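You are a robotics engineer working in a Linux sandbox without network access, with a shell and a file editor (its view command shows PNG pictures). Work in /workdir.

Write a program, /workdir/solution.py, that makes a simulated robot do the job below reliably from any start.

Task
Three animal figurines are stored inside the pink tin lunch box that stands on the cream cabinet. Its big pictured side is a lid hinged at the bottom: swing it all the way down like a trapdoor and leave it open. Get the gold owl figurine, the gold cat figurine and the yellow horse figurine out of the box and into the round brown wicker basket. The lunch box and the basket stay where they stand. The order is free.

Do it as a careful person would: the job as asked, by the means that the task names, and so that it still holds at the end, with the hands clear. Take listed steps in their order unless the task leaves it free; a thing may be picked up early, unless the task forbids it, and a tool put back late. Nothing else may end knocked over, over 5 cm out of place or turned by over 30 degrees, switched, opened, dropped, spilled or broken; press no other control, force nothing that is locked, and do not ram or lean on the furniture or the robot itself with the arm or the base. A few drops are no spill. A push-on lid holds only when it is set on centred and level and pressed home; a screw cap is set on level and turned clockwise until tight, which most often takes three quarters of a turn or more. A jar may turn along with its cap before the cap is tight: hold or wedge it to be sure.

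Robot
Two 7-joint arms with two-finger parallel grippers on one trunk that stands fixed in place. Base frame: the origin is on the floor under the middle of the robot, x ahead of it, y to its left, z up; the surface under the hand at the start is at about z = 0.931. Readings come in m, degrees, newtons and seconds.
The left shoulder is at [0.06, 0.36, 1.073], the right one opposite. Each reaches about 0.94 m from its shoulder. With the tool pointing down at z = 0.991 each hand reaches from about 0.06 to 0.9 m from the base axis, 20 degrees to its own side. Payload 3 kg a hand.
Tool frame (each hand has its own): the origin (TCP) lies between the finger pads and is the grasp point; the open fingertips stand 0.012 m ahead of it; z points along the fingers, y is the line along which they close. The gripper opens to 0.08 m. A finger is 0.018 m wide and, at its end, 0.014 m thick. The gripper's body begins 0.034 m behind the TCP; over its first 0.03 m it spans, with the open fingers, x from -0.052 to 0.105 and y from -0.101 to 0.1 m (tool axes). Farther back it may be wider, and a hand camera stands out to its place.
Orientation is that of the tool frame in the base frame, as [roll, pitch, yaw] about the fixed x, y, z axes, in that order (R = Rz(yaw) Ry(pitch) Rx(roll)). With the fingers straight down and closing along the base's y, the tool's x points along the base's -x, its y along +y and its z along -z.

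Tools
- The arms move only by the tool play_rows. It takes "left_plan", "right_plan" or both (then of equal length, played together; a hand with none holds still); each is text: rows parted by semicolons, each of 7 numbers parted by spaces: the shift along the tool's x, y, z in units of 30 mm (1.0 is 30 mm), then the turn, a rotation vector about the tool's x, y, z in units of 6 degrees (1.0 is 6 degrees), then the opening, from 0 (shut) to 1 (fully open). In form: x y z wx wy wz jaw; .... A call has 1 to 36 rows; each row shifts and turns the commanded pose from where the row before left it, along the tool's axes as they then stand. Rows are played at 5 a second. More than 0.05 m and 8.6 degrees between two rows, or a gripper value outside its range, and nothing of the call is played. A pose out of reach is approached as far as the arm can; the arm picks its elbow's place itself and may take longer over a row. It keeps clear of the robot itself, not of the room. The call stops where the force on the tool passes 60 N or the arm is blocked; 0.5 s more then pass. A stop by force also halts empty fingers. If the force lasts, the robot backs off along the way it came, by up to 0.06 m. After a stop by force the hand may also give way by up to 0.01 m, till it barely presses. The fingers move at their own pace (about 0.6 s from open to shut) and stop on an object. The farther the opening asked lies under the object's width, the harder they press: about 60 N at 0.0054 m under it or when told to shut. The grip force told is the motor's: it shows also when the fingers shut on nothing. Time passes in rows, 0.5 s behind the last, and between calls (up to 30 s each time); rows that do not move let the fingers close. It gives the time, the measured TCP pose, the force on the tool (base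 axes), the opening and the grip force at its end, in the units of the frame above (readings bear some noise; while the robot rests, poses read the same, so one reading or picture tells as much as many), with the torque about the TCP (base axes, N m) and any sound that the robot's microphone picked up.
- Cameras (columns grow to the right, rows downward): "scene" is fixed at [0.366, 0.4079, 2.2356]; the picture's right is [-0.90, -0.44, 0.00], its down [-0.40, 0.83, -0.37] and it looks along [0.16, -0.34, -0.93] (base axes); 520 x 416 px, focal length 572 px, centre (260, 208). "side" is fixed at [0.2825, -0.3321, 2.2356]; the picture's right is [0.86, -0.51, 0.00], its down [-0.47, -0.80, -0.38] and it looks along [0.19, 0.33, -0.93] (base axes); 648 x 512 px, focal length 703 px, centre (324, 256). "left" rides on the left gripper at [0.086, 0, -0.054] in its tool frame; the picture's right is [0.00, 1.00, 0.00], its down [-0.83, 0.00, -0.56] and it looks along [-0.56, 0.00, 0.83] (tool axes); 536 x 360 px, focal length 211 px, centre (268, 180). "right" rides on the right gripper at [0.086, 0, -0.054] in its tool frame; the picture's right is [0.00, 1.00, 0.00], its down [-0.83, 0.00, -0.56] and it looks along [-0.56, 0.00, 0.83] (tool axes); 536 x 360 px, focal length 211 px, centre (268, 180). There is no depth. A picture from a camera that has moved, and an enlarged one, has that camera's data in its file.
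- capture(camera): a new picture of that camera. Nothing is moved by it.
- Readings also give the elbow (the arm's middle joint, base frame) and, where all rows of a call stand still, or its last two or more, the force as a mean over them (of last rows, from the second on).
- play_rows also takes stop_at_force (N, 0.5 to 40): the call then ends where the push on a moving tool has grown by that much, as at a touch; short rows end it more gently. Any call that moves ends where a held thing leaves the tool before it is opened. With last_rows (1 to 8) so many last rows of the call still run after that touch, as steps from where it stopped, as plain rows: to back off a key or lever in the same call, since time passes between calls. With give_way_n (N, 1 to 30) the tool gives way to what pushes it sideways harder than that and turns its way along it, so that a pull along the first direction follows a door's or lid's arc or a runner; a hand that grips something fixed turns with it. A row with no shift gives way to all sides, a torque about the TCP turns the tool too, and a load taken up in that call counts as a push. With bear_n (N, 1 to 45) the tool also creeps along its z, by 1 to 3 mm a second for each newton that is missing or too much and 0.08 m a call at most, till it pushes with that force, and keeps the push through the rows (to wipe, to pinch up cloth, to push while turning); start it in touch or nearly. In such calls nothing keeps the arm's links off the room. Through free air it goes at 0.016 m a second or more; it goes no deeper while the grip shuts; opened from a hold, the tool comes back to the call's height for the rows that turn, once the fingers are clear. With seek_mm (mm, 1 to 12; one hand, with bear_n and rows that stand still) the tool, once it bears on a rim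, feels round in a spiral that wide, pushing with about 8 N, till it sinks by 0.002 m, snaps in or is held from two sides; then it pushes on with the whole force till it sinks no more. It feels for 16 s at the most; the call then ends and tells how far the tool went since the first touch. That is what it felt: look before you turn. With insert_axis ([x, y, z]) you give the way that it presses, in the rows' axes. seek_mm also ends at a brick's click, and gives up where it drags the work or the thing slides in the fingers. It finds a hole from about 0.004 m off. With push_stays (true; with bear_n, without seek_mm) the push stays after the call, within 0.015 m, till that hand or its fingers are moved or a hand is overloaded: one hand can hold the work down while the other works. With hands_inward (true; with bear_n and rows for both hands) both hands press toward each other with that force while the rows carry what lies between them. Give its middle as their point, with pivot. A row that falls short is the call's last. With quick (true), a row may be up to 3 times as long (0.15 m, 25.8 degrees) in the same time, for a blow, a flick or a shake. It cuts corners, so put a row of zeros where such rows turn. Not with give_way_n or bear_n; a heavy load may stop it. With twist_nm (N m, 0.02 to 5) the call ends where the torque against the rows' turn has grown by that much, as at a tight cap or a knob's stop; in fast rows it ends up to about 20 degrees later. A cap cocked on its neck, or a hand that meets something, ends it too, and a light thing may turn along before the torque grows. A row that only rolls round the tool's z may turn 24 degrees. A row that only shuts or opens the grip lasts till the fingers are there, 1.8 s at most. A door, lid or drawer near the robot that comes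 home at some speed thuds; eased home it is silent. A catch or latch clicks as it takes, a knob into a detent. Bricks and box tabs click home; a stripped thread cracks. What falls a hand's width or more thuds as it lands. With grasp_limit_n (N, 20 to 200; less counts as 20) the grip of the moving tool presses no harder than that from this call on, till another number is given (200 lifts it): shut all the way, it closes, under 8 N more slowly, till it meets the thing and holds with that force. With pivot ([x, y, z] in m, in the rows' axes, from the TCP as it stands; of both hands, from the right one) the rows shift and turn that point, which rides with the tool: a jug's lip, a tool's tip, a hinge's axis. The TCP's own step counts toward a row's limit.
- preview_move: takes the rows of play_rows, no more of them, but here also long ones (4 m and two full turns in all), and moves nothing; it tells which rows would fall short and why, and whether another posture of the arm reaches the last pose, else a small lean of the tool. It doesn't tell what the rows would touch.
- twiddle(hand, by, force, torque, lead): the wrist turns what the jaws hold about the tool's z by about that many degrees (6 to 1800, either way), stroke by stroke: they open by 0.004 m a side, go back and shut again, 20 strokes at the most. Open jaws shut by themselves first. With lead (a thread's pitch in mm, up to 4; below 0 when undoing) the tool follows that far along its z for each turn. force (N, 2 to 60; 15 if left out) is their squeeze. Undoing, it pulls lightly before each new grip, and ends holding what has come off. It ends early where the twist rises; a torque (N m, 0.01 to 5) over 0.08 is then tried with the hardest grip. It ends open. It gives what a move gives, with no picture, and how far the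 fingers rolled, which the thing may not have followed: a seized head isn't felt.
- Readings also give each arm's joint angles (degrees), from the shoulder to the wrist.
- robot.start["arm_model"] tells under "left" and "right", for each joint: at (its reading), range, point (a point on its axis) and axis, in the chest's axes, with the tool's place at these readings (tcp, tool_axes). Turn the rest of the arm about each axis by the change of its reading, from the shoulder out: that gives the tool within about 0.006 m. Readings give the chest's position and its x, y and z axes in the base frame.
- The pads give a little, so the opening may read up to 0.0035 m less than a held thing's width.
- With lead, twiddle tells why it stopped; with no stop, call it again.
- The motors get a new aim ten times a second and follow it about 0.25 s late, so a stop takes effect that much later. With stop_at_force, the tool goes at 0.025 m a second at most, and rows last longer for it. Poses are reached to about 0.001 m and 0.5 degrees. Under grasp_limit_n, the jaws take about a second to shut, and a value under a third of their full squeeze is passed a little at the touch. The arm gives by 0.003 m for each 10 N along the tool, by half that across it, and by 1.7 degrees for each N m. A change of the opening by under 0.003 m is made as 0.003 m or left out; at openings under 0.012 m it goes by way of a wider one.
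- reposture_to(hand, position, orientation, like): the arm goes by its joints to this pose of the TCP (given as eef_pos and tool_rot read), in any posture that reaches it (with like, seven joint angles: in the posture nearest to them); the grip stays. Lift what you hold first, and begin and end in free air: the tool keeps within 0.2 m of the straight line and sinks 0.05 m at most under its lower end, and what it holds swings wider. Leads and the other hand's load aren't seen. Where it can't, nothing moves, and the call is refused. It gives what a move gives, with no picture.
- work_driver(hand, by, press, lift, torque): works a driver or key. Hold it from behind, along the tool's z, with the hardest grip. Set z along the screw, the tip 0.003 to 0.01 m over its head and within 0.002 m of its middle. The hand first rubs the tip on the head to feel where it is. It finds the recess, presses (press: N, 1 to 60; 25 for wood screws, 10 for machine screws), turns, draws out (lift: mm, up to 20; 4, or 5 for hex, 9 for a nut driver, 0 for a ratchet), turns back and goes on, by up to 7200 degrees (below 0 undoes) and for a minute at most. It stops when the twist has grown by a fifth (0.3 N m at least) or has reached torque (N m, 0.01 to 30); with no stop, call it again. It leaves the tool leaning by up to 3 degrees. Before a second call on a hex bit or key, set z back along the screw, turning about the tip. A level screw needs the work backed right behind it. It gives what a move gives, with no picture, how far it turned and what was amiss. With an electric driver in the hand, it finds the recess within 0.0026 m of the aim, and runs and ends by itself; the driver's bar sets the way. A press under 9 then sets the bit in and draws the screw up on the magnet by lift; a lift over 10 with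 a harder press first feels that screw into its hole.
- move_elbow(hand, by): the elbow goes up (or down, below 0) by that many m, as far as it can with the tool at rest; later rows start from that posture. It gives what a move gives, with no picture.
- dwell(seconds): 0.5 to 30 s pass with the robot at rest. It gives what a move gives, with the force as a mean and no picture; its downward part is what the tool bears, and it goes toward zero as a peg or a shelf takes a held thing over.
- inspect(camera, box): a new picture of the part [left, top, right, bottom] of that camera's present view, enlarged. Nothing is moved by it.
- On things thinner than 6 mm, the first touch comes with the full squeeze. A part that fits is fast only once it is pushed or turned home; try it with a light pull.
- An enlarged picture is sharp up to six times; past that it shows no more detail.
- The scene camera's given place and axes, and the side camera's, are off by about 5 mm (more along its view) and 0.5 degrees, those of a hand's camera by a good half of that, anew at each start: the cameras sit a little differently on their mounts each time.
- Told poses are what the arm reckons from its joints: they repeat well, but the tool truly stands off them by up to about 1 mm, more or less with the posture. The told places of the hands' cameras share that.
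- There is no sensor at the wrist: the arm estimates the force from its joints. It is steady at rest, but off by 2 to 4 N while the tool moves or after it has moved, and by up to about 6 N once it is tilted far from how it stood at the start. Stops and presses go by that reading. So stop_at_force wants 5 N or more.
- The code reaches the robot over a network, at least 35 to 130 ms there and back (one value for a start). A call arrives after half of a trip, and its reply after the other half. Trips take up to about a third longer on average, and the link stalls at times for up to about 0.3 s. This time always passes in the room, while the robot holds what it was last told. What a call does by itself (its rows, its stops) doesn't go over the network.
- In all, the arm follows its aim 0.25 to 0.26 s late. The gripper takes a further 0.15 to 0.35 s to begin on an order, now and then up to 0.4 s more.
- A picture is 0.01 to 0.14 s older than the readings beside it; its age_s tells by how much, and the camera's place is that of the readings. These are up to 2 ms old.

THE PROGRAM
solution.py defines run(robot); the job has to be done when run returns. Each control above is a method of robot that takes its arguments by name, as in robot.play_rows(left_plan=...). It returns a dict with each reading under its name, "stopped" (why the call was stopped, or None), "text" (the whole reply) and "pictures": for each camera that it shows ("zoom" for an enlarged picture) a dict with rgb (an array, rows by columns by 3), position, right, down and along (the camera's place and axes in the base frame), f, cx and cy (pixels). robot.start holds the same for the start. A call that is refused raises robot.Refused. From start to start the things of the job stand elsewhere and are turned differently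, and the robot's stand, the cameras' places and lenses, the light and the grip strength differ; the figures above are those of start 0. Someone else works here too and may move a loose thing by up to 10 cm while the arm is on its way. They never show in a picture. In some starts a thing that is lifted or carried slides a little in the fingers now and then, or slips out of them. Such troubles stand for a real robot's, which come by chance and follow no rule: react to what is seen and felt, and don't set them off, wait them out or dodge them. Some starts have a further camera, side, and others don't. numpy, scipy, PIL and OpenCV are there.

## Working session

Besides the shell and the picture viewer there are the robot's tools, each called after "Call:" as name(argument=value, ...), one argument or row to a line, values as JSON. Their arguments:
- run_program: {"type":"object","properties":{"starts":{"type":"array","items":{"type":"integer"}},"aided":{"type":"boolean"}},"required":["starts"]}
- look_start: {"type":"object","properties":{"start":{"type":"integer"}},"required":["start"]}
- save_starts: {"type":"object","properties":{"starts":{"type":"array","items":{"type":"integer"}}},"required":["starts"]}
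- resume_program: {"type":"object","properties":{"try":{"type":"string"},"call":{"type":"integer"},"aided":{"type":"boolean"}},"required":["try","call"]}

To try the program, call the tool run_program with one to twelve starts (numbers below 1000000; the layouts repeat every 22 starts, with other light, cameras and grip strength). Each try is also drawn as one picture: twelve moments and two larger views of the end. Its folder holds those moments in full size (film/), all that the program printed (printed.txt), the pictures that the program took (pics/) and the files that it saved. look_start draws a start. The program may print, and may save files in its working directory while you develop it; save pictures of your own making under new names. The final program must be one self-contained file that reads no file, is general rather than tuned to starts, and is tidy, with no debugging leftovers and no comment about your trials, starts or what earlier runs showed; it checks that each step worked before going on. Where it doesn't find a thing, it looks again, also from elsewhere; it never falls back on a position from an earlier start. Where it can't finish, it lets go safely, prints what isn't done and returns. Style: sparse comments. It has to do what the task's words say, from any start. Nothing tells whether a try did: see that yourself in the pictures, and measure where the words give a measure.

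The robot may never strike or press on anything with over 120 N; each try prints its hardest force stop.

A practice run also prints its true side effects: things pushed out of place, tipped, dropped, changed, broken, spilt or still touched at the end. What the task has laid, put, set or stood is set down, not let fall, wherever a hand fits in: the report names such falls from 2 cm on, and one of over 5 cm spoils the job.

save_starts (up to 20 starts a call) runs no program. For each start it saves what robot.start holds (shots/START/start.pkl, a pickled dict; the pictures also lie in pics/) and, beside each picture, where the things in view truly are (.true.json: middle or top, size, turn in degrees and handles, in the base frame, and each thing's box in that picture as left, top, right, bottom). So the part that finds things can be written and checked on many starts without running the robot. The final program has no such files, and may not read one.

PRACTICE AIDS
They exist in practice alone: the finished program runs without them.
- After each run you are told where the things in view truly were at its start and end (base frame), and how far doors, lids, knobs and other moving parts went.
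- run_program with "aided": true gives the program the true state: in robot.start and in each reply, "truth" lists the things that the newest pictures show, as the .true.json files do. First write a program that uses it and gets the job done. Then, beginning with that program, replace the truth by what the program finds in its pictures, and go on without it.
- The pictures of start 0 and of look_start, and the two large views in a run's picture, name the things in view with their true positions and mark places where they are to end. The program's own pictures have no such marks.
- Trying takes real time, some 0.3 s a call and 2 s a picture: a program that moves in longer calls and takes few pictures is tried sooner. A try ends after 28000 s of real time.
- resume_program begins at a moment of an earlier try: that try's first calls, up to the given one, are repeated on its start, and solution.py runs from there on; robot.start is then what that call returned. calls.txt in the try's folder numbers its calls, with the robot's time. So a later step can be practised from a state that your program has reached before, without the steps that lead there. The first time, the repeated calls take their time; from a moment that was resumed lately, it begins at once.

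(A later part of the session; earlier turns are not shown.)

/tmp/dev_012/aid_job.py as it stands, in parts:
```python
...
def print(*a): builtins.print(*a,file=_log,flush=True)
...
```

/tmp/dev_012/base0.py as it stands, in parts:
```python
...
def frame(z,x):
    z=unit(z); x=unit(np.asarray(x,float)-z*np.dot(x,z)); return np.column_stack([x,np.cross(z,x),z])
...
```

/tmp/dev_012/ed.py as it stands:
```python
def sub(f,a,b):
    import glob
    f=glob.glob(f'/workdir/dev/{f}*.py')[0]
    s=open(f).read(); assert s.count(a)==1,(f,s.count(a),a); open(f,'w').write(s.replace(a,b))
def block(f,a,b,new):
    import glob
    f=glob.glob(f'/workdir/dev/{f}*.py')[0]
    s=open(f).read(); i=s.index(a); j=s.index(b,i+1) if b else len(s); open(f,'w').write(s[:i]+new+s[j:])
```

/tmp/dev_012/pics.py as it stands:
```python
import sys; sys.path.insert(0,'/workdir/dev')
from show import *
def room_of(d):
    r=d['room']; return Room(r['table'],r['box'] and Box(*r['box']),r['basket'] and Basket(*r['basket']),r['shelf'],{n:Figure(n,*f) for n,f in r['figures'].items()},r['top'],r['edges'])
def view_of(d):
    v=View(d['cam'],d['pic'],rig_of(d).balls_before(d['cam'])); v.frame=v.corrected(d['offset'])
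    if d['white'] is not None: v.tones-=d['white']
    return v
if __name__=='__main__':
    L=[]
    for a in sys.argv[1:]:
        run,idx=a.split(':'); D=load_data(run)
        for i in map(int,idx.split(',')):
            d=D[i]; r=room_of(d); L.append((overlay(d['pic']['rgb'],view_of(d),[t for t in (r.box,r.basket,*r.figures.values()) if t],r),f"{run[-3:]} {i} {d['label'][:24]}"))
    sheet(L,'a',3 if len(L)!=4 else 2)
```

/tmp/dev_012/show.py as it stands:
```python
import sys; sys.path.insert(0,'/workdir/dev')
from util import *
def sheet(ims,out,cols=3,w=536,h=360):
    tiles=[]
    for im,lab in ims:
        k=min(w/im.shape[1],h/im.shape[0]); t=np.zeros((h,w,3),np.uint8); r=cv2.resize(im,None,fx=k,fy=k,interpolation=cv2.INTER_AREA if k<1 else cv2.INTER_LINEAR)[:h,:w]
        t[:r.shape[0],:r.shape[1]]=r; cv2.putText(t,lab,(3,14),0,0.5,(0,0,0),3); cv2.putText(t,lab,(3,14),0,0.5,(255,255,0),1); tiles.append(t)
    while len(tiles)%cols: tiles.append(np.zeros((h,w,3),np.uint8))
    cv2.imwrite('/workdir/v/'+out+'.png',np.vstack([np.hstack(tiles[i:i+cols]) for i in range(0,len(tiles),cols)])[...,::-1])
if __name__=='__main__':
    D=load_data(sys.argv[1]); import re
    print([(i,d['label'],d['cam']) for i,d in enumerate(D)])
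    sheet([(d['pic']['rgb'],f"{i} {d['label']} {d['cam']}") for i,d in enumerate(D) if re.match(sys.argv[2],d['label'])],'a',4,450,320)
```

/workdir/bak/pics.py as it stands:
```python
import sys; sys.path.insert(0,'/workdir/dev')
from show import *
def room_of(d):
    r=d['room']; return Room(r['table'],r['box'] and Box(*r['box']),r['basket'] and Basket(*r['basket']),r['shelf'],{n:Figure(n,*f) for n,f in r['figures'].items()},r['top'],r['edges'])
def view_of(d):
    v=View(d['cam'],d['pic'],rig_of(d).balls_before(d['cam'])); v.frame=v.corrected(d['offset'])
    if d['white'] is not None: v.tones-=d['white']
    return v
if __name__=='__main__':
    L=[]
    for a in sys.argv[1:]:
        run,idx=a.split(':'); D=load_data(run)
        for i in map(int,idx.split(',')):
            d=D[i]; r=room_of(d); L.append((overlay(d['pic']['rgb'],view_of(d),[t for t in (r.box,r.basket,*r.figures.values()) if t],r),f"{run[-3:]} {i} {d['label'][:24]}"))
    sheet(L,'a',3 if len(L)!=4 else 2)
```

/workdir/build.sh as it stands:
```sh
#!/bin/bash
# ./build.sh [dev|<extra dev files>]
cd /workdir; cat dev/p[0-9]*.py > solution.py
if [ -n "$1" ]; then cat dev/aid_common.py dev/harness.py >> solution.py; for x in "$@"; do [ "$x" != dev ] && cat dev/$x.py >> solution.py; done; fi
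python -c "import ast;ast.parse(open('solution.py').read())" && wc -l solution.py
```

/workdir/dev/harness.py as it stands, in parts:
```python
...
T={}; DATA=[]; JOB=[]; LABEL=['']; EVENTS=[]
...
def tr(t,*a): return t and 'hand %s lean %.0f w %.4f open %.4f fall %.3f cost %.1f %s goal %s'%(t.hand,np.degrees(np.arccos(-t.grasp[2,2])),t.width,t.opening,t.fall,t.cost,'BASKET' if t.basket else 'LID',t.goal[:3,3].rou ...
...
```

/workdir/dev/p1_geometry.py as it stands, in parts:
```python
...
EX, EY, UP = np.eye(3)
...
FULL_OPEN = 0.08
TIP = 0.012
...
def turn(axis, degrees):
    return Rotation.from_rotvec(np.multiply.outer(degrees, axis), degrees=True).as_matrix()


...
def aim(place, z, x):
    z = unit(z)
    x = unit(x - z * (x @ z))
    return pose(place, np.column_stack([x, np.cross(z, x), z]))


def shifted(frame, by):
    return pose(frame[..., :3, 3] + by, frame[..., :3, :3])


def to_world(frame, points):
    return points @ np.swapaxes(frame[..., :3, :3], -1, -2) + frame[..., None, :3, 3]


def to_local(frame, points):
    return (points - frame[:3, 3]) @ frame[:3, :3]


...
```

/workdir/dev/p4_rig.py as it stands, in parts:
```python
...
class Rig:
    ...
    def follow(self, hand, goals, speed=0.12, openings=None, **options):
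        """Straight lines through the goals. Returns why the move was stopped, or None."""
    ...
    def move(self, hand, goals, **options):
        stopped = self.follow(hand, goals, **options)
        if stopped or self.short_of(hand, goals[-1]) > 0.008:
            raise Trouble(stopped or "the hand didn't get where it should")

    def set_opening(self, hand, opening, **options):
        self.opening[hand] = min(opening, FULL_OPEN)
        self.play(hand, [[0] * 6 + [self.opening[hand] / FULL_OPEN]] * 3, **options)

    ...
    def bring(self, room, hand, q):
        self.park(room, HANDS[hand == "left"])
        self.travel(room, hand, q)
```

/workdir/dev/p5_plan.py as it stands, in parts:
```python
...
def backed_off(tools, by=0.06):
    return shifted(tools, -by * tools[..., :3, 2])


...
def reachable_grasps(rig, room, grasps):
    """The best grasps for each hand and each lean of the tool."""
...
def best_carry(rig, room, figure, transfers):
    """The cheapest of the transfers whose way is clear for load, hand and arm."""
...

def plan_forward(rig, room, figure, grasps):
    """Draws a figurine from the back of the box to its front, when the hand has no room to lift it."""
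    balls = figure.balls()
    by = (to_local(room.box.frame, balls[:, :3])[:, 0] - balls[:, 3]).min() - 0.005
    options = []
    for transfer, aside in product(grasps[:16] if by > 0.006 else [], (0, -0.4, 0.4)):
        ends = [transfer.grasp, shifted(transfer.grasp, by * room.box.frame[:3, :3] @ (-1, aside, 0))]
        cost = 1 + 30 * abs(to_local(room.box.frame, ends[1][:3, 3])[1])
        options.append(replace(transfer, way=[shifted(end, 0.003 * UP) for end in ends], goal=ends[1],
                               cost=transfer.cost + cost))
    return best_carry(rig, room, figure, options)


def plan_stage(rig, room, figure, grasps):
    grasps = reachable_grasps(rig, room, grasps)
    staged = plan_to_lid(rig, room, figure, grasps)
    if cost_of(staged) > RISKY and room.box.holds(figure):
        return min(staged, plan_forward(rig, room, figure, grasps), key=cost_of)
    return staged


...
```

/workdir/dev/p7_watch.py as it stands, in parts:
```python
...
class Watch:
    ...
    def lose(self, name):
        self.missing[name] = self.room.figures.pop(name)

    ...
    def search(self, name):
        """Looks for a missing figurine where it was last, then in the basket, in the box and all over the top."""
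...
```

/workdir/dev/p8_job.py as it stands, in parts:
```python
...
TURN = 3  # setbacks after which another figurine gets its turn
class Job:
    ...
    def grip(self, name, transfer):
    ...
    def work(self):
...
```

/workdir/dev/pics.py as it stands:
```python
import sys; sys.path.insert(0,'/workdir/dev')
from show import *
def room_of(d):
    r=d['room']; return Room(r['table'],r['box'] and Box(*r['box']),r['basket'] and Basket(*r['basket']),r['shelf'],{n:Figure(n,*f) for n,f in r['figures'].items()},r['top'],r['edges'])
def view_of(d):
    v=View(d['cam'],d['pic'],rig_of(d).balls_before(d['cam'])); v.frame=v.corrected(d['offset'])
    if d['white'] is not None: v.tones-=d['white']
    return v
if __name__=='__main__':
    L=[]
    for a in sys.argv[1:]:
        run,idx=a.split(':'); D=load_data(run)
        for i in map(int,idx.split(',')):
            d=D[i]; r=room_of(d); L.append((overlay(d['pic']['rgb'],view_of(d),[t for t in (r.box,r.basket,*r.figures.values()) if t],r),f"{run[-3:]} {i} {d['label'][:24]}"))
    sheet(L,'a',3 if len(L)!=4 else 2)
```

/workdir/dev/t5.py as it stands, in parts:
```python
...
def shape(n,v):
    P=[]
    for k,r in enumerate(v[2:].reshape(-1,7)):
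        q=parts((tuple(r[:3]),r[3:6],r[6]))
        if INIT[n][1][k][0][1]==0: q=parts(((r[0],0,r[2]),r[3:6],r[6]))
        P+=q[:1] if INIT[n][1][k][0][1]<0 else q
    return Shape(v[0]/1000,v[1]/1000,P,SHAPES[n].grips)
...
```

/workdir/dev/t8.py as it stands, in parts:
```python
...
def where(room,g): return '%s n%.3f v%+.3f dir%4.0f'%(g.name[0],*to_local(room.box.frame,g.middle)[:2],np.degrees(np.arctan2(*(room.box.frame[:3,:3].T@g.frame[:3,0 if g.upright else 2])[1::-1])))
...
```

```bash
cd /workdir && ls runs | tail -20; sed -n 285,362p runs/023_start102/calls.txt | cut -c1-110; cat dev/p4_rig.py | sed -n 1,110p
```

```text
019_start95
019_start96
019_start97
019_start98
019_start99
020_start93
021_start99
022_start98
023_start102
023_start103
023_start104
023_start105
023_start106
023_start107
023_start108
023_start109
023_start110
023_start111
023_start112
023_start93
285 425.5 s dwell
286 425.6 s inspect
287 426.5 s play_rows
288 431.5 s play_rows
289 433.9 s play_rows
290 435.2 s play_rows
291 437.2 s play_rows
292 438.8 s play_rows
293 438.9 s inspect
294 439.0 s inspect
295 439.1 s inspect
296 440.2 s inspect
297 450.2 s reposture_to
298 451.9 s reposture_to
299 453.7 s reposture_to
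300 455.6 s reposture_to
301 457.3 s reposture_to
302 458.1 s play_rows
303 459.2 s dwell
304 459.3 s inspect
305 459.5 s inspect
306 459.6 s inspect
307 461.1 s inspect
308 463.8 s play_rows
309 465.8 s play_rows
310 468.2 s play_rows
311 470.7 s play_rows
312 472.3 s play_rows
313 474.3 s play_rows
314 476.3 s play_rows
315 477.7 s reposture_to
316 478.9 s dwell
317 478.9 s inspect
318 479.1 s inspect
319 480.8 s reposture_to
320 482.4 s reposture_to
321 483.4 s reposture_to
322 484.6 s dwell
323 484.6 s inspect
324 484.7 s inspect
325 486.1 s inspect
326 486.2 s inspect
327 503.7 s reposture_to
328 505.1 s reposture_to
329 506.2 s reposture_to
330 507.0 s play_rows
331 508.1 s dwell
332 508.2 s inspect
333 509.0 s inspect
334 509.1 s inspect
335 509.3 s inspect
336 512.4 s play_rows
337 514.8 s play_rows
338 516.9 s play_rows
339 519.3 s play_rows
340 520.9 s play_rows
341 522.9 s play_rows
342 524.9 s play_rows
343 526.6 s reposture_to
344 527.8 s dwell
345 527.8 s inspect
346 527.9 s inspect
347 529.4 s reposture_to
348 531.0 s reposture_to
349 532.1 s dwell
350 532.2 s inspect
351 532.3 s inspect
352 533.6 s inspect
353 533.7 s inspect
354 565.2 s reposture_to
355 566.8 s reposture_to
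356 568.2 s reposture_to
357 570.2 s reposture_to
# ---------------------------------------------------------------- moving the arms

def find_way(nodes, clear):
    """The nodes to pass from the first one to the second, or None. A link is checked once a way uses it."""
    costs = norm(nodes[:, None] - nodes) ** 2
    for _ in range(80):
        onward, way = dijkstra(costs, indices=1, return_predecessors=True)[1], [0]
        if onward[0] < 0:
            break
        while way[-1] != 1:
            way.append(onward[way[-1]])
        for a, b in zip(way, way[1:]):
            costs[[a, b], [b, a]] *= clear(nodes[a], nodes[b])
        if costs[way[:-1], way[1:]].all():
            stops = [0]
            while stops[-1] != 1:
                stops.append(next(b for b in way[::-1] if clear(nodes[stops[-1]], nodes[b])))
            return list(nodes[stops[1:]])
    return None


class Rig:
    """The robot's controls, with moves that are checked against the room first."""

    def __init__(self, robot):
        self.robot = robot
        self.state = dict(robot.start)
        self.arms = {hand: Arm(hand, robot.start) for hand in HANDS}
        self.opening = {hand: FULL_OPEN for hand in HANDS}
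        self.random = np.random.default_rng(2)

    def call(self, control, **arguments):
        try:
            reply = getattr(self.robot, control)(**arguments)
        except self.robot.Refused as why:
            raise Trouble(f"{control} was refused: {why}") from None
        self.state.update(reply)
        return reply

    def tool(self, hand):
        axes = Rotation.from_euler("xyz", self.state[hand + "_tool_rot"], degrees=True).as_matrix()
        return pose(self.state[hand + "_eef_pos"], axes)

    def joints(self, hand):
        return np.array(self.state[hand + "_joint angles"])

    def width(self, hand):
        return self.state[hand + "_gripper_width"]

    def short_of(self, hand, goal):
        return norm(goal[:3, 3] - self.tool(hand)[:3, 3])

    def play(self, hand, rows, **options):
        """Returns why the rows were stopped, or None."""
        for first in range(0, len(rows), 36):
            plan = "; ".join(" ".join(f"{value:.5f}" for value in row) for row in rows[first:first + 36])
            stopped = self.call("play_rows", **{hand + "_plan": plan}, **options)["stopped"]
            if stopped:
                return stopped
        return None

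    def follow(self, hand, goals, speed=0.12, openings=None, **options):
        """Straight lines through the goals. Returns why the move was stopped, or None."""
        here, rows = self.tool(hand), []
        for index, goal in enumerate(goals):
            if openings is not None:
                self.opening[hand] = openings[index]
            count = max(norm(goal[:3, 3] - here[:3, 3]) / (speed / 5), norm(twist(here, goal)) / 6, 1)
            for step in between(here, goal, int(np.ceil(count))):
                rows.append([*to_local(here, step[:3, 3]) / 0.03, *twist(here, step) / 6,
                             self.opening[hand] / FULL_OPEN])
                here = step
        return self.play(hand, rows, **options)

    def move(self, hand, goals, **options):
        stopped = self.follow(hand, goals, **options)
        if stopped or self.short_of(hand, goals[-1]) > 0.008:
            raise Trouble(stopped or "the hand didn't get where it should")

    def set_opening(self, hand, opening, **options):
        self.opening[hand] = min(opening, FULL_OPEN)
        self.play(hand, [[0] * 6 + [self.opening[hand] / FULL_OPEN]] * 3, **options)

    def settle(self):
        self.call("dwell", seconds=0.6)

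    def balls_before(self, camera):
        """The parts of the robot that may stand in the camera's way."""
        balls = []
        for hand, arm in self.arms.items():
            if hand == camera:
                balls.append(placed(self.tool(hand), grown(finger_balls(self.width(hand)), 0.005)))
            else:
                balls.append(np.column_stack([arm.centres(self.joints(hand)), arm.radii + 0.004]))
        return np.vstack(balls)

    def gaps(self, room, hand, centres, other=None):
        """Gap of each of the arm's balls to the room, the two arm stands and the other arm."""
        idle = HANDS[hand == "left"]
        other = self.joints(idle) if other is None else other
        body = [np.column_stack([self.arms[idle].centres(other), self.arms[idle].radii + 0.02])[::2]]
        body += [row_of_balls(arm.shoulder - 0.2 * UP, arm.shoulder, 0.11, 3) for arm in self.arms.values()]
        gaps = room.distance(centres)
        gaps[:, 6:] = np.minimum(gaps[:, 6:], balls_distance(centres[:, 6:], np.vstack(body)))
        return gaps - self.arms[hand].radii

    def track(self, room, hand, q, paths):
        """Follows each path from its posture. Returns the first and last postures and a cost (inf: no way)."""
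        arm = self.arms[hand]
        q, first, cost = q.copy(), None, np.zeros(len(q))
```

```bash
cd /workdir && cat dev/ed.py && cat > /tmp/e.py <<'EOF'
import sys; sys.path.insert(0,'/workdir/dev')
from ed import *
block('p5','def plan_forward','def plan_stage','''def plan_forward(rig, room, figure, grasps):
    """Draws a figurine toward the lid, when the hand has no room to lift it or finds no grip."""
    box, balls, options = room.box, figure.balls(), []
    free = (to_local(box.frame, balls[:, :3])[:, 0] - balls[:, 3]).min() - 0.005
    for transfer in grasps[:16]:
        if transfer.width:
            strokes = [[(-free, aside * free, 0)] for aside in (0, -0.4, 0.4) if free > 0.006]
        elif figure.upright:
            strokes = [[(-free - 0.005, 0, 0)]] if free > 0.006 else []
        else:
            # The finger rises with the figurine as it rolls over the lid's edge; else the box would come along.
            strokes = [[(-0.016, 0, 0.009), (-0.035, 0, 0.016), (-0.06, 0, 0.016)]]
        for stroke in strokes:
            ends = shifted(transfer.grasp, np.array([(0, 0, 0), *stroke]) @ box.frame[:3, :3].T)
            cost = 1 + 30 * abs(to_local(box.frame, ends[-1, :3, 3])[1])
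            options.append(replace(transfer, way=shifted(ends, 0.003 * UP), goal=ends[-1], cost=transfer.cost + cost))
    return best_carry(rig, room, figure, options)


''')
EOF
python /tmp/e.py; grep -n "def shifted" -A6 dev/p1_geometry.py; cat dev/p1_geometry.py | head -80
```

```text
def sub(f,a,b):
    import glob
    f=glob.glob(f'/workdir/dev/{f}*.py')[0]
    s=open(f).read(); assert s.count(a)==1,(f,s.count(a),a); open(f,'w').write(s.replace(a,b))
def block(f,a,b,new):
    import glob
    f=glob.glob(f'/workdir/dev/{f}*.py')[0]
    s=open(f).read(); i=s.index(a); j=s.index(b,i+1) if b else len(s); open(f,'w').write(s[:i]+new+s[j:])
73:def shifted(frame, by):
74-    return pose(frame[..., :3, 3] + by, frame[..., :3, :3])
75-
76-
77-def to_world(frame, points):
78-    return points @ np.swapaxes(frame[..., :3, :3], -1, -2) + frame[..., None, :3, 3]
79-
"""Open the lunch box and move its three figurines into the basket."""
from contextlib import suppress
from dataclasses import dataclass, field, replace
from functools import partial
from itertools import product
from operator import attrgetter, itemgetter

import cv2
import numpy as np
from scipy import ndimage
from scipy.linalg import block_diag
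from scipy.sparse.csgraph import dijkstra
from scipy.spatial import ConvexHull
from scipy.spatial.transform import Rotation

EX, EY, UP = np.eye(3)
HANDS = ("left", "right")
FULL_OPEN = 0.08
TIP = 0.012
FINGER = 0.014
PARKED = np.array([-20.0, -63, 0, 143, 0, 100, -20])
ROUGH_TOP = 0.93
SCORE = itemgetter(0)


class Trouble(Exception):
    """A step didn't work."""


class Stuck(Trouble):
    """Something else is better done first."""


class Astray(Trouble):
    """The box or the basket has to be found anew."""


# ---------------------------------------------------------------- geometry

def norm(v):
    return np.sqrt(np.einsum("...i,...i", v, v))


def unit(v):
    return v / norm(v)[..., None]


def excess(a, b):
    return np.maximum(a - b, 0)


def heading(degrees):
    a = np.radians(degrees)
    return np.stack([np.cos(a), np.sin(a), np.zeros_like(a)], -1)


def turn(axis, degrees):
    return Rotation.from_rotvec(np.multiply.outer(degrees, axis), degrees=True).as_matrix()


def pose(place, axes=np.eye(3)):
    out = np.zeros(np.broadcast_shapes(np.shape(place)[:-1], axes.shape[:-2]) + (4, 4))
    out[..., :3, :3], out[..., :3, 3], out[..., 3, 3] = axes, place, 1
    return out


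def aim(place, z, x):
    z = unit(z)
    x = unit(x - z * (x @ z))
    return pose(place, np.column_stack([x, np.cross(z, x), z]))


def shifted(frame, by):
    return pose(frame[..., :3, 3] + by, frame[..., :3, :3])


def to_world(frame, points):
    return points @ np.swapaxes(frame[..., :3, :3], -1, -2) + frame[..., None, :3, 3]
```

```bash
cd /workdir && cat > dev/x_bold.py <<'EOF'

def experiment(job):
    job.watch.offsets[:]=0
    job.setbacks['cat']=TURN
    old=Job.let_go
    def let_go(s,name,hand):
        old(s,name,hand); builtins.print('after',where(s,name,hand))
    Job.let_go=let_go
    oldg=Job.grip
    def grip(s,name,t):
        builtins.print('plan',tr(t),(to_local(s.room.box.frame,t.grasp[:3,3])*1000).round())
        try: oldg(s,name,t)
        finally: builtins.print('at grip',where(s,name,t.hand))
    Job.grip=grip
    job.work()
EOF
./build.sh x_resume x_bold
```

```text
2268 solution.py
```

Call:
resume_program(
  try="023_start102",
  call=353,
  aided=true,
)

```text
start 102: the program ran to its end; ended at 2093 s after 1148 calls; force stops 0; side effects: lunch box was pushed out of place; picture: runs/024_start102/film.png
truly, at the start (base frame, m): lunch box lid middle [0.767, 0.081, 1.014], turned to 7.0 degrees (shut 0.0, open 90.0); owl figurine middle [0.808, 0.143, 0.97], turned -95.0 degrees; wicker basket middle [0.583, -0.144, 0.972], turned 159.0 degrees; horse figurine middle [0.81, 0.077, 0.966], turned -95.0 degrees; cat figurine middle [0.798, 0.013, 0.973], turned -95.0 degrees; paperback book middle [0.606, 0.42, 1.056], turned -5.0 degrees; compact disc case middle [0.635, 0.495, 1.274], turned -97.0 degrees; compact disc case middle [0.635, 0.495, 1.304], turned -98.0 degrees; paperback book middle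 [0.613, 0.443, 1.056], turned -5.0 degrees; paperback book middle [0.614, 0.466, 1.056], turned -5.0 degrees; paperback book middle [0.61, 0.49, 1.056], turned -5.0 degrees; paperback book middle [0.616, 0.514, 1.056], turned -5.0 degrees; paperback book middle [0.616, 0.538, 1.056], turned -5.0 degrees; paperback book middle [0.621, 0.562, 1.056], turned -5.0 degrees
truly, at the end (base frame, m): lunch box lid middle [0.628, 0.142, 0.931], turned to 88.2 degrees (shut 0.0, open 90.0); owl figurine middle [0.598, -0.17, 0.972], turned -112.0 degrees; wicker basket middle [0.584, -0.145, 0.972], turned 159.0 degrees; horse figurine middle [0.593, -0.117, 0.968], turned -95.0 degrees; cat figurine middle [0.742, 0.208, 0.943], turned 4.0 degrees; compact disc case middle [0.635, 0.495, 1.274], turned -97.0 degrees; compact disc case middle [0.635, 0.495, 1.304], turned -98.0 degrees; paperback book middle [0.606, 0.42, 1.056], turned -5.0 degrees; paperback book middle [0.613, 0.443, 1.056], turned -5.0 degrees
truly, parts that move: lunch box lid turns from 0 (shut) to 90 (open) degrees: 7 at the start, 7 to 90 on the way, 88.2 at the end
 lean 57 w 0.0000 open 0.0162 fall 0.000 cost 17.8 LID goal [0.69  0.174 1.008] [38. 25. 63.]
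at grip box [0.713 0.149] cat at [34. 56. 14.] yaw 4.0 tilt 103
after box [0.713 0.149] cat at [34. 56. 14.] yaw 4.0 tilt 103
plan hand left lean 43 w 0.0000 open 0.0515 fall 0.000 cost 15.8 LID goal [0.695 0.151 0.984] [41.  4. 40.]
at grip box [0.713 0.149] cat at [34. 56. 14.] yaw 4.0 tilt 103
after box [0.713 0.149] cat at [34. 56. 14.] yaw 4.0 tilt 103
plan hand left lean 41 w 0.0000 open 0.0707 fall 0.000 cost 14.4 LID goal [0.692 0.143 0.983] [37. -5. 39.]
at grip box [0.713 0.149] cat at [34. 56. 14.] yaw 4.0 tilt 103
after box [0.713 0.149] cat at [34. 56. 14.] yaw 4.0 tilt 103
plan hand left lean 42 w 0.0000 open 0.0644 fall 0.000 cost 15.0 LID goal [0.695 0.149 0.983] [40.  1. 39.]
at grip box [0.713 0.149] cat at [34. 56. 14.] yaw 4.0 tilt 103
after box [0.713 0.149] cat at [34. 56. 14.] yaw 4.0 tilt 103
plan hand left lean 49 w 0.0000 open 0.0211 fall 0.000 cost 16.8 LID goal [0.688 0.152 0.997] [34.  4. 52.]
at grip box [0.713 0.149] cat at [34. 56. 14.] yaw 4.0 tilt 103
after box [0.713 0.149] cat at [34. 56. 14.] yaw 4.0 tilt 103
plan hand left lean 50 w 0.0000 open 0.0571 fall 0.000 cost 17.5 LID goal [0.674 0.19  1.003] [25. 43. 59.]
at grip box [0.713 0.149] cat at [34. 56. 14.] yaw 4.0 tilt 103
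after box [0.713 0.149] cat at [34. 56. 14.] yaw 4.0 tilt 103
plan hand left lean 41 w 0.0000 open 0.0665 fall 0.000 cost 15.6 LID goal [0.694 0.15  0.98 ] [41.  2. 36.]
at grip box [0.713 0.149] cat at [34. 56. 14.] yaw 4.0 tilt 103
after box [0.713 0.149] cat at [34. 56. 14.] yaw 4.0 tilt 103
plan hand left lean 43 w 0.0000 open 0.0436 fall 0.000 cost 17.0 LID goal [0.697 0.154 0.985] [43.  7. 40.]
at grip box [0.713 0.149] cat at [34. 56. 14.] yaw 4.0 tilt 103
after box [0.713 0.149] cat at [34. 56. 14.] yaw 4.0 tilt 103
plan hand left lean 41 w 0.0000 open 0.0661 fall 0.000 cost 15.7 LID goal [0.696 0.15  0.98 ] [42.  2. 35.]
at grip box [0.713 0.149] cat at [34. 56. 14.] yaw 4.0 tilt 103
after box [0.713 0.149] cat at [34. 56. 14.] yaw 4.0 tilt 103
plan hand left lean 52 w 0.0000 open 0.0688 fall 0.000 cost 17.8 LID goal [0.673 0.193 1.006] [23. 47. 62.]
at grip box [0.713 0.149] cat at [34. 56. 14.] yaw 4.0 tilt 103
after box [0.713 0.149] cat at [34. 56. 14.] yaw 4.0 tilt 103
Not done: the cat isn't in the basket (not got to).
events: ["#50 confirm cat: the lunch box isn't as expected", "#101 confirm cat: the lunch box isn't as expected"] cpu 575
```

```bash
cd /workdir && head -30 runs/024_start102/printed.txt; sed -n 1,110p runs/024_start102/log.txt | cut -c1-190
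```

```text
plan hand left lean 40 w 0.0000 open 0.0737 fall 0.000 cost 14.2 LID goal [0.759 0.079 0.979] [40. -3. 34.]
at grip box [0.779 0.08 ] cat at [23. 55. 14.] yaw 11.0 tilt 103
after box [0.738 0.13 ] cat at [30. 54. 14.] yaw 2.0 tilt 103
plan hand left lean 39 w 0.0000 open 0.0628 fall 0.000 cost 14.6 LID goal [0.722 0.131 0.975] [44.  1. 30.]
at grip box [0.737 0.129] cat at [30. 54. 14.] yaw 2.0 tilt 103
after box [0.716 0.148] cat at [33. 57. 14.] yaw 4.0 tilt 103
plan hand left lean 41 w 0.0000 open 0.0795 fall 0.000 cost 14.1 LID goal [0.697 0.143 0.981] [40. -5. 36.]
at grip box [0.716 0.148] cat at [33. 57. 14.] yaw 4.0 tilt 103
after box [0.716 0.148] cat at [33. 57. 14.] yaw 4.0 tilt 103
plan hand left lean 40 w 0.0000 open 0.0746 fall 0.000 cost 14.4 LID goal [0.697 0.142 0.98 ] [40. -5. 36.]
at grip box [0.716 0.148] cat at [34. 57. 14.] yaw 4.0 tilt 103
after box [0.714 0.149] cat at [34. 56. 14.] yaw 4.0 tilt 103
plan hand left lean 50 w 0.0000 open 0.0240 fall 0.000 cost 17.6 LID goal [0.689 0.148 0.997] [34.  1. 52.]
at grip box [0.714 0.149] cat at [34. 56. 14.] yaw 4.0 tilt 103
after box [0.714 0.149] cat at [34. 56. 14.] yaw 4.0 tilt 103
plan hand left lean 54 w 0.0000 open 0.0800 fall 0.000 cost 16.8 LID goal [0.659 0.184 0.984] [10. 38. 40.]
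at grip box [0.714 0.149] cat at [34. 56. 14.] yaw 4.0 tilt 103
after box [0.714 0.149] cat at [34. 56. 14.] yaw 4.0 tilt 103
plan hand left lean 43 w 0.0000 open 0.0521 fall 0.000 cost 16.8 LID goal [0.697 0.154 0.983] [43.  5. 38.]
at grip box [0.714 0.149] cat at [34. 56. 14.] yaw 4.0 tilt 103
after box [0.714 0.149] cat at [34. 56. 14.] yaw 4.0 tilt 103
plan hand left lean 42 w 0.0000 open 0.0738 fall 0.000 cost 15.1 LID goal [0.693 0.142 0.983] [38. -5. 39.]
at grip box [0.714 0.149] cat at [34. 56. 14.] yaw 4.0 tilt 103
after box [0.714 0.149] cat at [34. 56. 14.] yaw 4.0 tilt 103
plan hand left lean 40 w 0.0000 open 0.0790 fall 0.000 cost 13.8 LID goal [0.695 0.142 0.98 ] [39. -6. 35.]
at grip box [0.714 0.149] cat at [34. 56. 14.] yaw 4.0 tilt 103
after box [0.713 0.149] cat at [34. 56. 14.] yaw 4.0 tilt 103
plan hand left lean 40 w 0.0000 open 0.0799 fall 0.000 cost 14.4 LID goal [0.692 0.139 0.981] [35. -8. 37.]
at grip box [0.713 0.149] cat at [34. 56. 14.] yaw 4.0 tilt 103
after box [0.713 0.149] cat at [34. 56. 14.] yaw 4.0 tilt 103
     pic 0 scene 
     pic 1 side 
best_fit  0.0s Fingers share 1.00 n 60
     pic 2 left 
best_fit  0.0s Fingers share 0.98 n 60
     pic 3 right 
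best_fit  1.2s Box share 0.57 n 275
take_box  0.0s 0.95 box err [-0.7 -0.8  1.4 -0.5 -0.9 -0.2] true [0.778 0.08 ] basket err [0. 0. 0. 0. 0.] true [0.584, -0.145]
best_fit  0.2s Basket share 0.93 n 117
find_basket  0.2s box err [-0.7 -0.8  1.4 -0.5 -0.9 -0.2] true [0.778 0.08 ] basket err [-1.7  0.1  1.4 -0.3  0.3] true [0.584, -0.145]
plan_views  0.1s left
     #6 repo l 540.1 [0.6262, -0.0326, 1.2283] F [-0.8, -2.8, -1.8] w 0.08 q [ 53  25 -16  66 -19  87  83] dq 0 gap 0.078 
     pic 4 left 
     pic 5 left zoom
     #10 repo l 543.1 [0.639, 0.0422, 1.2455] F [0.4, -1.8, -1.5] w 0.08 q [ 43  15 -13  76 -10  81  45] dq 4 gap 0.078 
     #11 repo l 544.8 [0.6388, 0.1151, 1.2631] F [0.6, -2.2, 0.2] w 0.08 q [ 35   6 -12  86   0  76   6] dq 6 gap 0.078 
     pic 6 left 
     pic 7 left zoom
best_fit  0.2s Box share 0.93 n 177
take_box  0.0s 0.93 box err [ 1.2  0.2  0.1 -0.3 -0.2 -0.2] true [0.778 0.08 ] basket err [-1.7  0.1  1.4 -0.3  0.3] true [0.584, -0.145]
best_fit  0.1s Box share 0.96 n 104
best_fit  0.1s Box share 0.96 n 79
best_fit  0.2s Basket share 0.91 n 183
find_basket  0.3s box err [ 1.2  0.2  0.1 -0.3 -0.2 -0.2] true [0.778 0.08 ] basket err [-0.6  0.   0.1 -0.1  1.4] true [0.584, -0.145]
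survey  3.5s box err [ 1.2  0.2  0.1 -0.3 -0.2 -0.2] true [0.778 0.08 ] basket err [-0.6  0.   0.1 -0.1  1.4] true [0.584, -0.145]
plan_views  0.1s left
     #15 repo l 548.5 [0.685, 0.114, 1.1693] F [-0.1, -1.9, -0.8] w 0.08 q [ 34   6 -12 105  -5  44  10] dq 0 gap 0.079 
     #16 repo l 550.0 [0.6772, 0.113, 1.0882] F [-1.3, -2.8, -1.0] w 0.08 q [ 34   7 -13 123 -10  12  15] dq 1 gap 0.079 
     pic 8 left 
     pic 9 left zoom
     #20 repo l 552.9 [0.6831, 0.0542, 1.075] F [-0.4, -1.1, -1.2] w 0.08 q [ 44  15 -18 109 -22  32  49] dq 2 gap 0.079 
     #21 repo l 554.5 [0.6878, 0.0158, 1.0877] F [-0.3, -2.7, -0.9] w 0.08 q [ 50  22 -17  95 -37  51  84] dq 0 gap 0.079 
     pic 10 left 
     pic 11 left zoom
refit  0.1s Box share 0.89 n 100 views 2
refit  0.0s Basket share 0.00 n 0 views 2
     pic 12 scene 
     pic 13 side 
refit  0.1s Basket share 0.94 n 78 views 4
check_basket  0.2s box err [ 1.6  0.5  0.1 -0.3 -0.2 -0.2] true [0.778 0.08 ] basket err [-0.3 -0.5  0.1 -0.1  1.4] true [0.584, -0.145]
find_figure  7.8s 0.89 cat lying? est [0.806 0.124 0.946] up -0.20 true [0.807, 0.133, 0.943] tilt 103
examine (array([0.799, 0.078, 0.929]), 0.11) 8.3s 0
advance cat 8.3s 
plan_transfer  10.7s hand left lean 40 w 0.0000 open 0.0737 fall 0.000 cost 14.2 LID goal [0.759 0.079 0.979]
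     #27 repo l 576.3 [0.7074, 0.0469, 1.0866] F [-0.2, -2.3, -1.6] w 0.08 q [ 38  18 -11 102 -28  35  49] dq 1 gap 0.079 
     #28 repo l 577.9 [0.7236, 0.0905, 1.1079] F [-0.1, -1.7, -1.6] w 0.08 q [ 26  14  -5 110 -21  19  14] dq 2 gap 0.079 
     #29 play l 578.7 [0.7249, 0.0893, 1.1082] F [-0.6, -2.0, -1.0] w 0.08 q [ 26  14  -5 110 -20  18  13]  gap 0.079 
     pic 14 left 
refit  0.0s Box share 0.95 n 40 views 1
refit  0.0s Basket share 0.00 n 0 views 1
     pic 15 scene 
     pic 16 side 
refit  0.1s Basket share 0.91 n 147 views 3
check_basket  0.2s box err [ 1.5  0.9  0.1 -0.3 -0.2 -0.2] true [0.778 0.08 ] basket err [-0.4 -0.4  0.1 -0.1  1.4] true [0.584, -0.145]
     pic 17 left zoom
compare  0.1s 0.84 cat lying? est [0.806 0.124 0.946] up -0.20 true [0.807, 0.133, 0.943] tilt 103 | prior cat lying? est [0.806 0.124 0.946] up -0.20 true [0.807, 0.133, 0.943] tilt 103
line_up cat 0.4s 
     #35 play l 582.1 [0.7248, 0.0893, 1.1082] F [-0.7, -2.0, -0.9] w 0.0739 q [ 26  14  -5 110 -20  18  13]  gap 0.079 
     #36 play l 585.2 [0.7937, 0.0781, 0.9938] F [0.8, -2.0, -0.3] w 0.0739 q [ 25  34  -6  96 -20  12  14]  gap 0.054 
     #37 play l 587.5 [0.819, 0.0732, 0.9623] F [0.4, -2.1, -0.4] w 0.0739 q [ 24  41  -5  89 -19  11  14]  gap 0.026 
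grip cat 0.0s 
     #39 play l 588.4 [0.8188, 0.0737, 0.9646] F [0.5, -2.9, -3.5] w 0.0739 q [ 23  41  -4  90 -19  11  13]  gap 0.027 
     #40 play l 589.4 [0.8032, 0.0744, 0.9751] F [-0.2, -2.1, -4.0] w 0.0739 q [ 25  37  -6  94 -20  10  15]  gap 0.043 
     #41 play l 590.4 [0.7831, 0.0754, 0.9816] F [0.8, -1.9, -4.5] w 0.0739 q [ 27  34  -8  99 -21   9  16]  gap 0.063 
     #42 play l 591.5 [0.7594, 0.079, 0.9812] F [0.7, -1.6, -4.9] w 0.0739 q [ 30  30 -10 105 -23   7  19]  gap 0.079 
     #43 play l 592.7 [0.758, 0.0783, 0.9744] F [-0.2, -0.7, -3.8] w 0.0739 q [ 30  31 -11 106 -24   5  20]  gap 0.077 
carry cat 0.0s 
     #44 play l 593.9 [0.7582, 0.0782, 0.9747] F [0.0, -1.1, -4.3] w 0.0739 q [ 30  31 -11 105 -24   5  19]  gap 0.077 
     #45 play l 595.9 [0.7332, 0.0823, 1.0611] F [-0.5, -1.8, -1.6] w 0.0739 q [ 29  19  -8 110 -23  13  17]  gap 0.079 
     #46 play l 597.3 [0.733, 0.0822, 1.0608] F [-0.5, -2.1, -1.9] w 0.0798 q [ 29  19  -8 110 -23  13  17]  gap 0.079 
let_go cat 0.0s 
     pic 18 left 
best_fit  0.6s Box share 0.24 n 37
refit  0.6s Box share 0.21 n 39 views 1
     pic 19 scene 
     pic 20 side 
best_fit  1.6s Box share 0.15 n 218
refit  1.7s Box share 0.14 n 223 views 3
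confirm cat TROUBLE the lunch box isn't as expected
advance cat TROUBLE the lunch box isn't as expected
     pic 21 scene 
     pic 22 side 
     pic 23 left 
     pic 24 right 
best_fit  1.1s Box share 0.77 n 188
take_box  0.0s 0.87 box err [ 3.2  2.   1.2 -0.3 -1.8 -2.3] true [0.738 0.13 ] basket err [-0.4 -0.4  0.1 -0.1  1.4] true [0.584, -0.145]
best_fit  1.3s Basket share 0.70 n 184
find_basket  1.4s box err [ 3.2  2.   1.2 -0.3 -1.8 -2.3] true [0.738 0.13 ] basket err [-1.   1.2  4.2 -0.3 -2.3] true [0.584, -0.145]
plan_views  0.1s left
     #56 repo l 608.5 [0.6727, 0.033, 1.1175] F [0.4, -2.1, -0.9] w 0.0798 q [ 32  10  -4 112 -19  25  16] dq 1 gap 0.075 
     #57 repo l 609.9 [0.6566, 0.0935, 1.1911] F [-0.2, -2.4, -1.4] w 0.0798 q [ 30   3  -4 104 -11  50  18] dq 0 gap 0.075 
     #58 repo l 611.3 [0.598, 0.1413, 1.2659] F [1.8, -1.6, 0.8] w 0.0798 q [28 -3 -5 97 -4 75 19] dq 1 gap 0.075 
     pic 25 left 
     pic 26 left zoom
     #62 repo l 614.3 [0.6178, 0.0717, 1.2503] F [-1.0, -2.3, -1.1] w 0.0798 q [ 33  10  -2  81 -14  84  57] dq 5 gap 0.075 
     #63 repo l 615.9 [0.6179, -0.0047, 1.2313] F [0.2, -2.6, -1.6] w 0.0798 q [ 47  23  -8  66 -23  93  94] dq 1 gap 0.075 
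     pic 27 left 
     pic 28 left zoom
best_fit  0.2s Box share 0.90 n 172
take_box  0.0s 0.90 box err [ 1.1 -0.3 -0.5  0.2 -0.   0. ] true [0.737 0.129] basket err [-1.   1.2  4.2 -0.3 -2.3] true [0.584, -0.145]
best_fit  0.1s Box share 0.93 n 68
best_fit  3.4s Box share 0.84 n 73
best_fit  2.0s Basket share 0.63 n 236
best_fit  2.0s Basket share 0.33 n 258
best_fit  2.1s Basket share 0.23 n 357
find_basket  6.0s box err [ 1.1 -0.3 -0.5  0.2 -0.   0. ] true [0.737 0.129] basket err [-5.3 -1.6 -0.5 -0.5  2.5] true [0.584, -0.145]
survey  13.6s box err [ 1.1 -0.3 -0.5  0.2 -0.   0. ] true [0.737 0.129] basket err [-5.3 -1.6 -0.5 -0.5  2.5] true [0.584, -0.145]
plan_views  0.1s left
     #67 repo l 628.6 [0.646, 0.0098, 1.1052] F [-0.6, -1.8, -0.6] w 0.0798 q [ 68  25 -34  90 -27  66  94] dq 1 gap 0.079 
     pic 29 left 
```

```bash
cd /workdir && python dev/pics.py 024_start102:15,17,18,19 && cat dev/aid_common.py | head -30
```

```text
SHELF_TRUE={0:(-.292,.178),1:(-.228,.25),2:(-.128,.25),3:(-.179,.249),4:(-.286,.31),5:(-.134,.251),6:(-.124,.25),7:(-.336,.25),8:(-.291,.185),9:(-.252,.25),10:(-.137,.249),11:(-.357,.248),12:(-.285,.286),13:(-.258,.249),14:(-.287,.221),15:(-.131,.25),16:(-.185,.251),17:(-.29,.312),18:(-.294,.177),19:(-.374,.251),20:(-.253,.249),21:(-.29,.30)}
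PIV_TRUE=np.array([[0.733,0.187],[0.706,0.132],[0.592,0.171],[0.634,0.225],[0.778,0.037],[0.548,0.091],[0.603,0.111],[0.845,0.091],[0.716,0.277],[0.723,0.105],[0.585,0.215],[0.85,0.191],[0.773,0.083],[0.675,0.255],[0.778,0.08],[0.628,0.129],[0.663,0.125],[0.781,0.131],[0.699,0.279],[0.766,-0.334],[0.663,0.189],[0.723,0.061]])
def true_fig(n,t):
    sc=t['size'][2]/{'owl':0.084,'cat':0.0905,'horse':0.0765}[n]
    R=turn(UP,t['yaw']-90.0)
    p=np.array(t['centre']); p[2]=t['foot_top_z'][0]
    if n=='horse': p-=R[:,0]*0.008*sc
    return Figure(n,pose(p,R),sc)
def true_box(T):
    l=T['lunch box lid']; p=np.array(l['pivot']); ax=np.array(l['axis'])
    return Box(aim(p,UP,np.cross(UP,ax)),(T['lunch box']['foot_top_z'][1]-T['lunch box']['foot_top_z'][0])/0.2055 if 'lunch box' in T else 1.0,l['now'])
def true_room(T):
    box=true_box(T); b=T['wicker basket']; z=b['foot_top_z'][0]
    k=int(np.argmin(norm(PIV_TRUE-box.frame[:2,3])))
    return Room(z,box,Basket(np.array([*b['centre'][:2],z]),b['size'][0]/2,b['size'][2]),box.frame@pose(np.array([*SHELF_TRUE[k],0])),
                {n:true_fig(n,T[n+' figurine']) for n in SHAPES},shifted(box.frame,-0.005*UP),(SHELF_TRUE[k][0]-0.045,SHELF_TRUE[k][0]+0.495,SHELF_TRUE[k][1]-0.665))
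```

View /workdir/v/a.png

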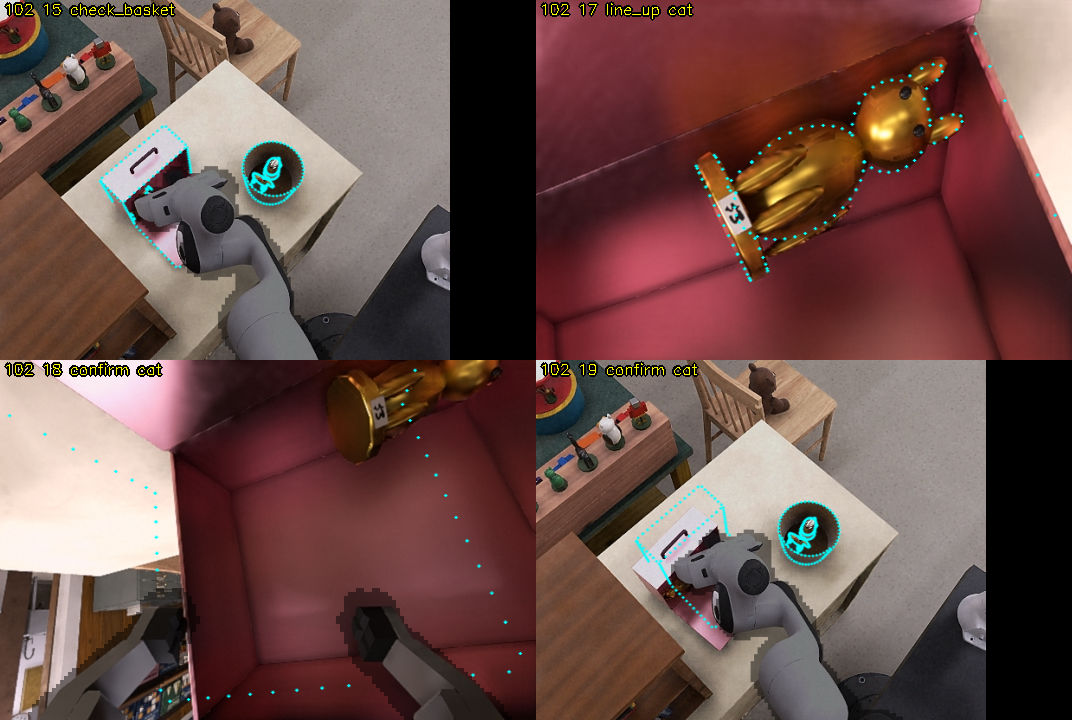

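```bash
cd /workdir && cat > dev/x_roll.py <<'EOF'

def experiment(job):
    rig,room,watch=job.rig,job.room,job.watch
    for it in range(3):
        watch.search('cat'); f=room.figures['cat']; box=room.box; B=box.frame[:3,:3]
        pts=to_local(box.frame,to_world(f.frame,f.shape.bulk*f.scale)); top=pts[pts[:,2].argmax()]
        builtins.print('top',(top*1000).round(),'axis',B.T@f.frame[:3,2])
        lean=40; z=turn(EY,180-lean)@UP; x=turn(EY,180-lean)@EX
        ty=top[1]+0.002*np.sign((B.T@f.frame[:3,2])[1])
        opening=np.clip(2*abs(ty)-0.014,0.012,0.08); y0=ty-np.sign(ty)*(opening+0.014)/2
        edge=np.array([top[0]+BEHIND,y0,top[2]-0.001])
        tool=box.frame@aim(edge-TIP*z-0.009*x,z,x)
        t=reachable_grasps(rig,room,[tool[None],np.zeros(1),np.array([opening]),np.zeros(1)])[0]; h=t.hand
        rig.bring(room,h,t.posture); rig.move(h,[t.ready]); rig.set_opening(h,opening)
        rig.move(h,[backed_off(tool,0.05),shifted(tool,0.008*UP)],speed=0.06)
        f0=np.array(rig.state[h+'_ft_force'])
        s=rig.follow(h,[shifted(tool,-0.006*UP)],speed=0.005,stop_at_force=5)
        builtins.print('touch',s and s[:30],(to_local(tool,rig.tool(h)[:3,3])@tool[:3,:3].T*1000).round(1),np.array(rig.state[h+'_ft_force'])-f0,where(job,'cat',h))
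        here=rig.tool(h)
        for d,up in STROKE:
            rig.follow(h,[shifted(here,-d*B[:,0]+up*UP)],speed=0.02)
            builtins.print('  ',d,np.array(rig.state[h+'_ft_force'])-f0,where(job,'cat',h))
        rig.follow(h,[shifted(rig.tool(h),0.01*UP),backed_off(shifted(rig.tool(h),0.02*UP),0.08)]); rig.set_opening(h,FULL_OPEN)
        builtins.print('end',where(job,'cat',h)); watch.lose('cat')
BEHIND=0.007; STROKE=[(0.01,0.002),(0.02,0.003),(0.03,0.002),(0.04,-0.001)]
EOF
./build.sh x_resume x_roll
```

```text
2278 solution.py
```

Call:
resume_program(
  try="023_start102",
  call=353,
  aided=true,
)

```text
start 102: the program ran to its end; ended at 646 s after 94 calls; force stops 0; side effects: none; picture: runs/025_start102/film.png
truly, at the start (base frame, m): lunch box lid middle [0.767, 0.081, 1.014], turned to 7.0 degrees (shut 0.0, open 90.0); owl figurine middle [0.808, 0.143, 0.97], turned -95.0 degrees; wicker basket middle [0.583, -0.144, 0.972], turned 159.0 degrees; horse figurine middle [0.81, 0.077, 0.966], turned -95.0 degrees; cat figurine middle [0.798, 0.013, 0.973], turned -95.0 degrees; paperback book middle [0.606, 0.42, 1.056], turned -5.0 degrees; compact disc case middle [0.635, 0.495, 1.274], turned -97.0 degrees; compact disc case middle [0.635, 0.495, 1.304], turned -98.0 degrees; paperback book middle [0.613, 0.443, 1.056], turned -5.0 degrees; paperback book middle [0.614, 0.466, 1.056], turned -5.0 degrees; paperback book middle [0.61, 0.49, 1.056], turned -5.0 degrees; paperback book middle [0.616, 0.514, 1.056], turned -5.0 degrees; paperback book middle [0.616, 0.538, 1.056], turned -5.0 degrees; paperback book middle [0.621, 0.562, 1.056], turned -5.0 degrees
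truly, at the end (base frame, m): lunch box lid middle [0.694, 0.089, 0.931], turned to 88.2 degrees (shut 0.0, open 90.0); owl figurine middle [0.598, -0.17, 0.972], turned -112.0 degrees; wicker basket middle [0.584, -0.145, 0.972], turned 159.0 degrees; horse figurine middle [0.593, -0.117, 0.968], turned -95.0 degrees; cat figurine middle [0.806, 0.135, 0.944], turned 16.0 degrees; compact disc case middle [0.635, 0.495, 1.274], turned -97.0 degrees; compact disc case middle [0.635, 0.495, 1.304], turned -98.0 degrees; paperback book middle [0.606, 0.42, 1.056], turned -5.0 degrees; paperback book middle [0.613, 0.443, 1.056], turned -5.0 degrees
truly, parts that move: lunch box lid turns from 0 (shut) to 90 (open) degrees: 7 at the start, 7 to 88.2 on the way, 88.2 at the end
top [33. 16. 43.] axis [-0.0941  0.9832 -0.1562]
touch stopped in row 12 (left hand): [ 0.8 -0.2  1.6] [ 1.6  0.6 -1.4] box [0.78  0.081] cat at [25. 57. 15.] yaw 10.0 tilt 101
   0.01 [ 0.8  0.9 -1.9] box [0.78  0.081] cat at [20. 56. 15.] yaw 16.0 tilt 99
   0.02 [ 0.8  1.2 -1.9] box [0.78  0.081] cat at [20. 56. 15.] yaw 17.0 tilt 99
   0.03 [ 1.7  1.1 -1.6] box [0.78  0.081] cat at [20. 56. 15.] yaw 16.0 tilt 99
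   0.04 [ 1.4  0.6 -1.9] box [0.78  0.081] cat at [20. 56. 15.] yaw 16.0 tilt 99
end box [0.78  0.081] cat at [20. 56. 15.] yaw 16.0 tilt 99
top [16. 16. 44.] axis [ 0.0585  0.9898 -0.1298]
touch stopped in row 11 (left hand): [ 0.2 -0.7  2.5] [ 0.1 -0.2  0.8] box [0.78  0.081] cat at [20. 56. 15.] yaw 16.0 tilt 99
   0.01 [ 0.6 -0.7 -0.1] box [0.78  0.081] cat at [19. 57. 15.] yaw 16.0 tilt 99
   0.02 [ 0.5 -0.5 -0.2] box [0.78  0.081] cat at [19. 57. 15.] yaw 16.0 tilt 99
   0.03 [-0.8  0.1 -0.4] box [0.78  0.081] cat at [19. 57. 15.] yaw 16.0 tilt 99
   0.04 [ 0.4  0.6 -0.3] box [0.78  0.081] cat at [19. 57. 15.] yaw 16.0 tilt 99
end box [0.78  0.081] cat at [19. 57. 15.] yaw 16.0 tilt 99
top [13. 17. 46.] axis [ 0.0929  0.9843 -0.15  ]
touch stopped in row 12 (left hand): [0.9 0.1 0.9] [-0.6  0.1  1.4] box [0.78  0.081] cat at [20. 56. 15.] yaw 15.0 tilt 99
   0.01 [0.1 0.  0.5] box [0.78  0.081] cat at [20. 56. 15.] yaw 16.0 tilt 99
   0.02 [-1.  -0.4  0.3] box [0.78  0.081] cat at [20. 56. 15.] yaw 16.0 tilt 99
   0.03 [-0.4 -1.1  1.2] box [0.78  0.081] cat at [20. 56. 15.] yaw 16.0 tilt 99
   0.04 [ 0.3 -0.5  0.8] box [0.78  0.081] cat at [20. 56. 15.] yaw 16.0 tilt 99
end box [0.78  0.081] cat at [20. 56. 15.] yaw 16.0 tilt 99
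Not done: the cat isn't in the basket (not got to).
events: [] cpu 25
```

```bash
cd /workdir && sed -i 's/^BEHIND=.*/BEHIND=0.008; STROKE=[(0,-0.002),(0.01,-0.001),(0.02,0.0),(0.03,0.0),(0.04,-0.001),(0.05,-0.002)]/' dev/x_roll.py && ./build.sh x_resume x_roll
```

```text
2278 solution.py
```

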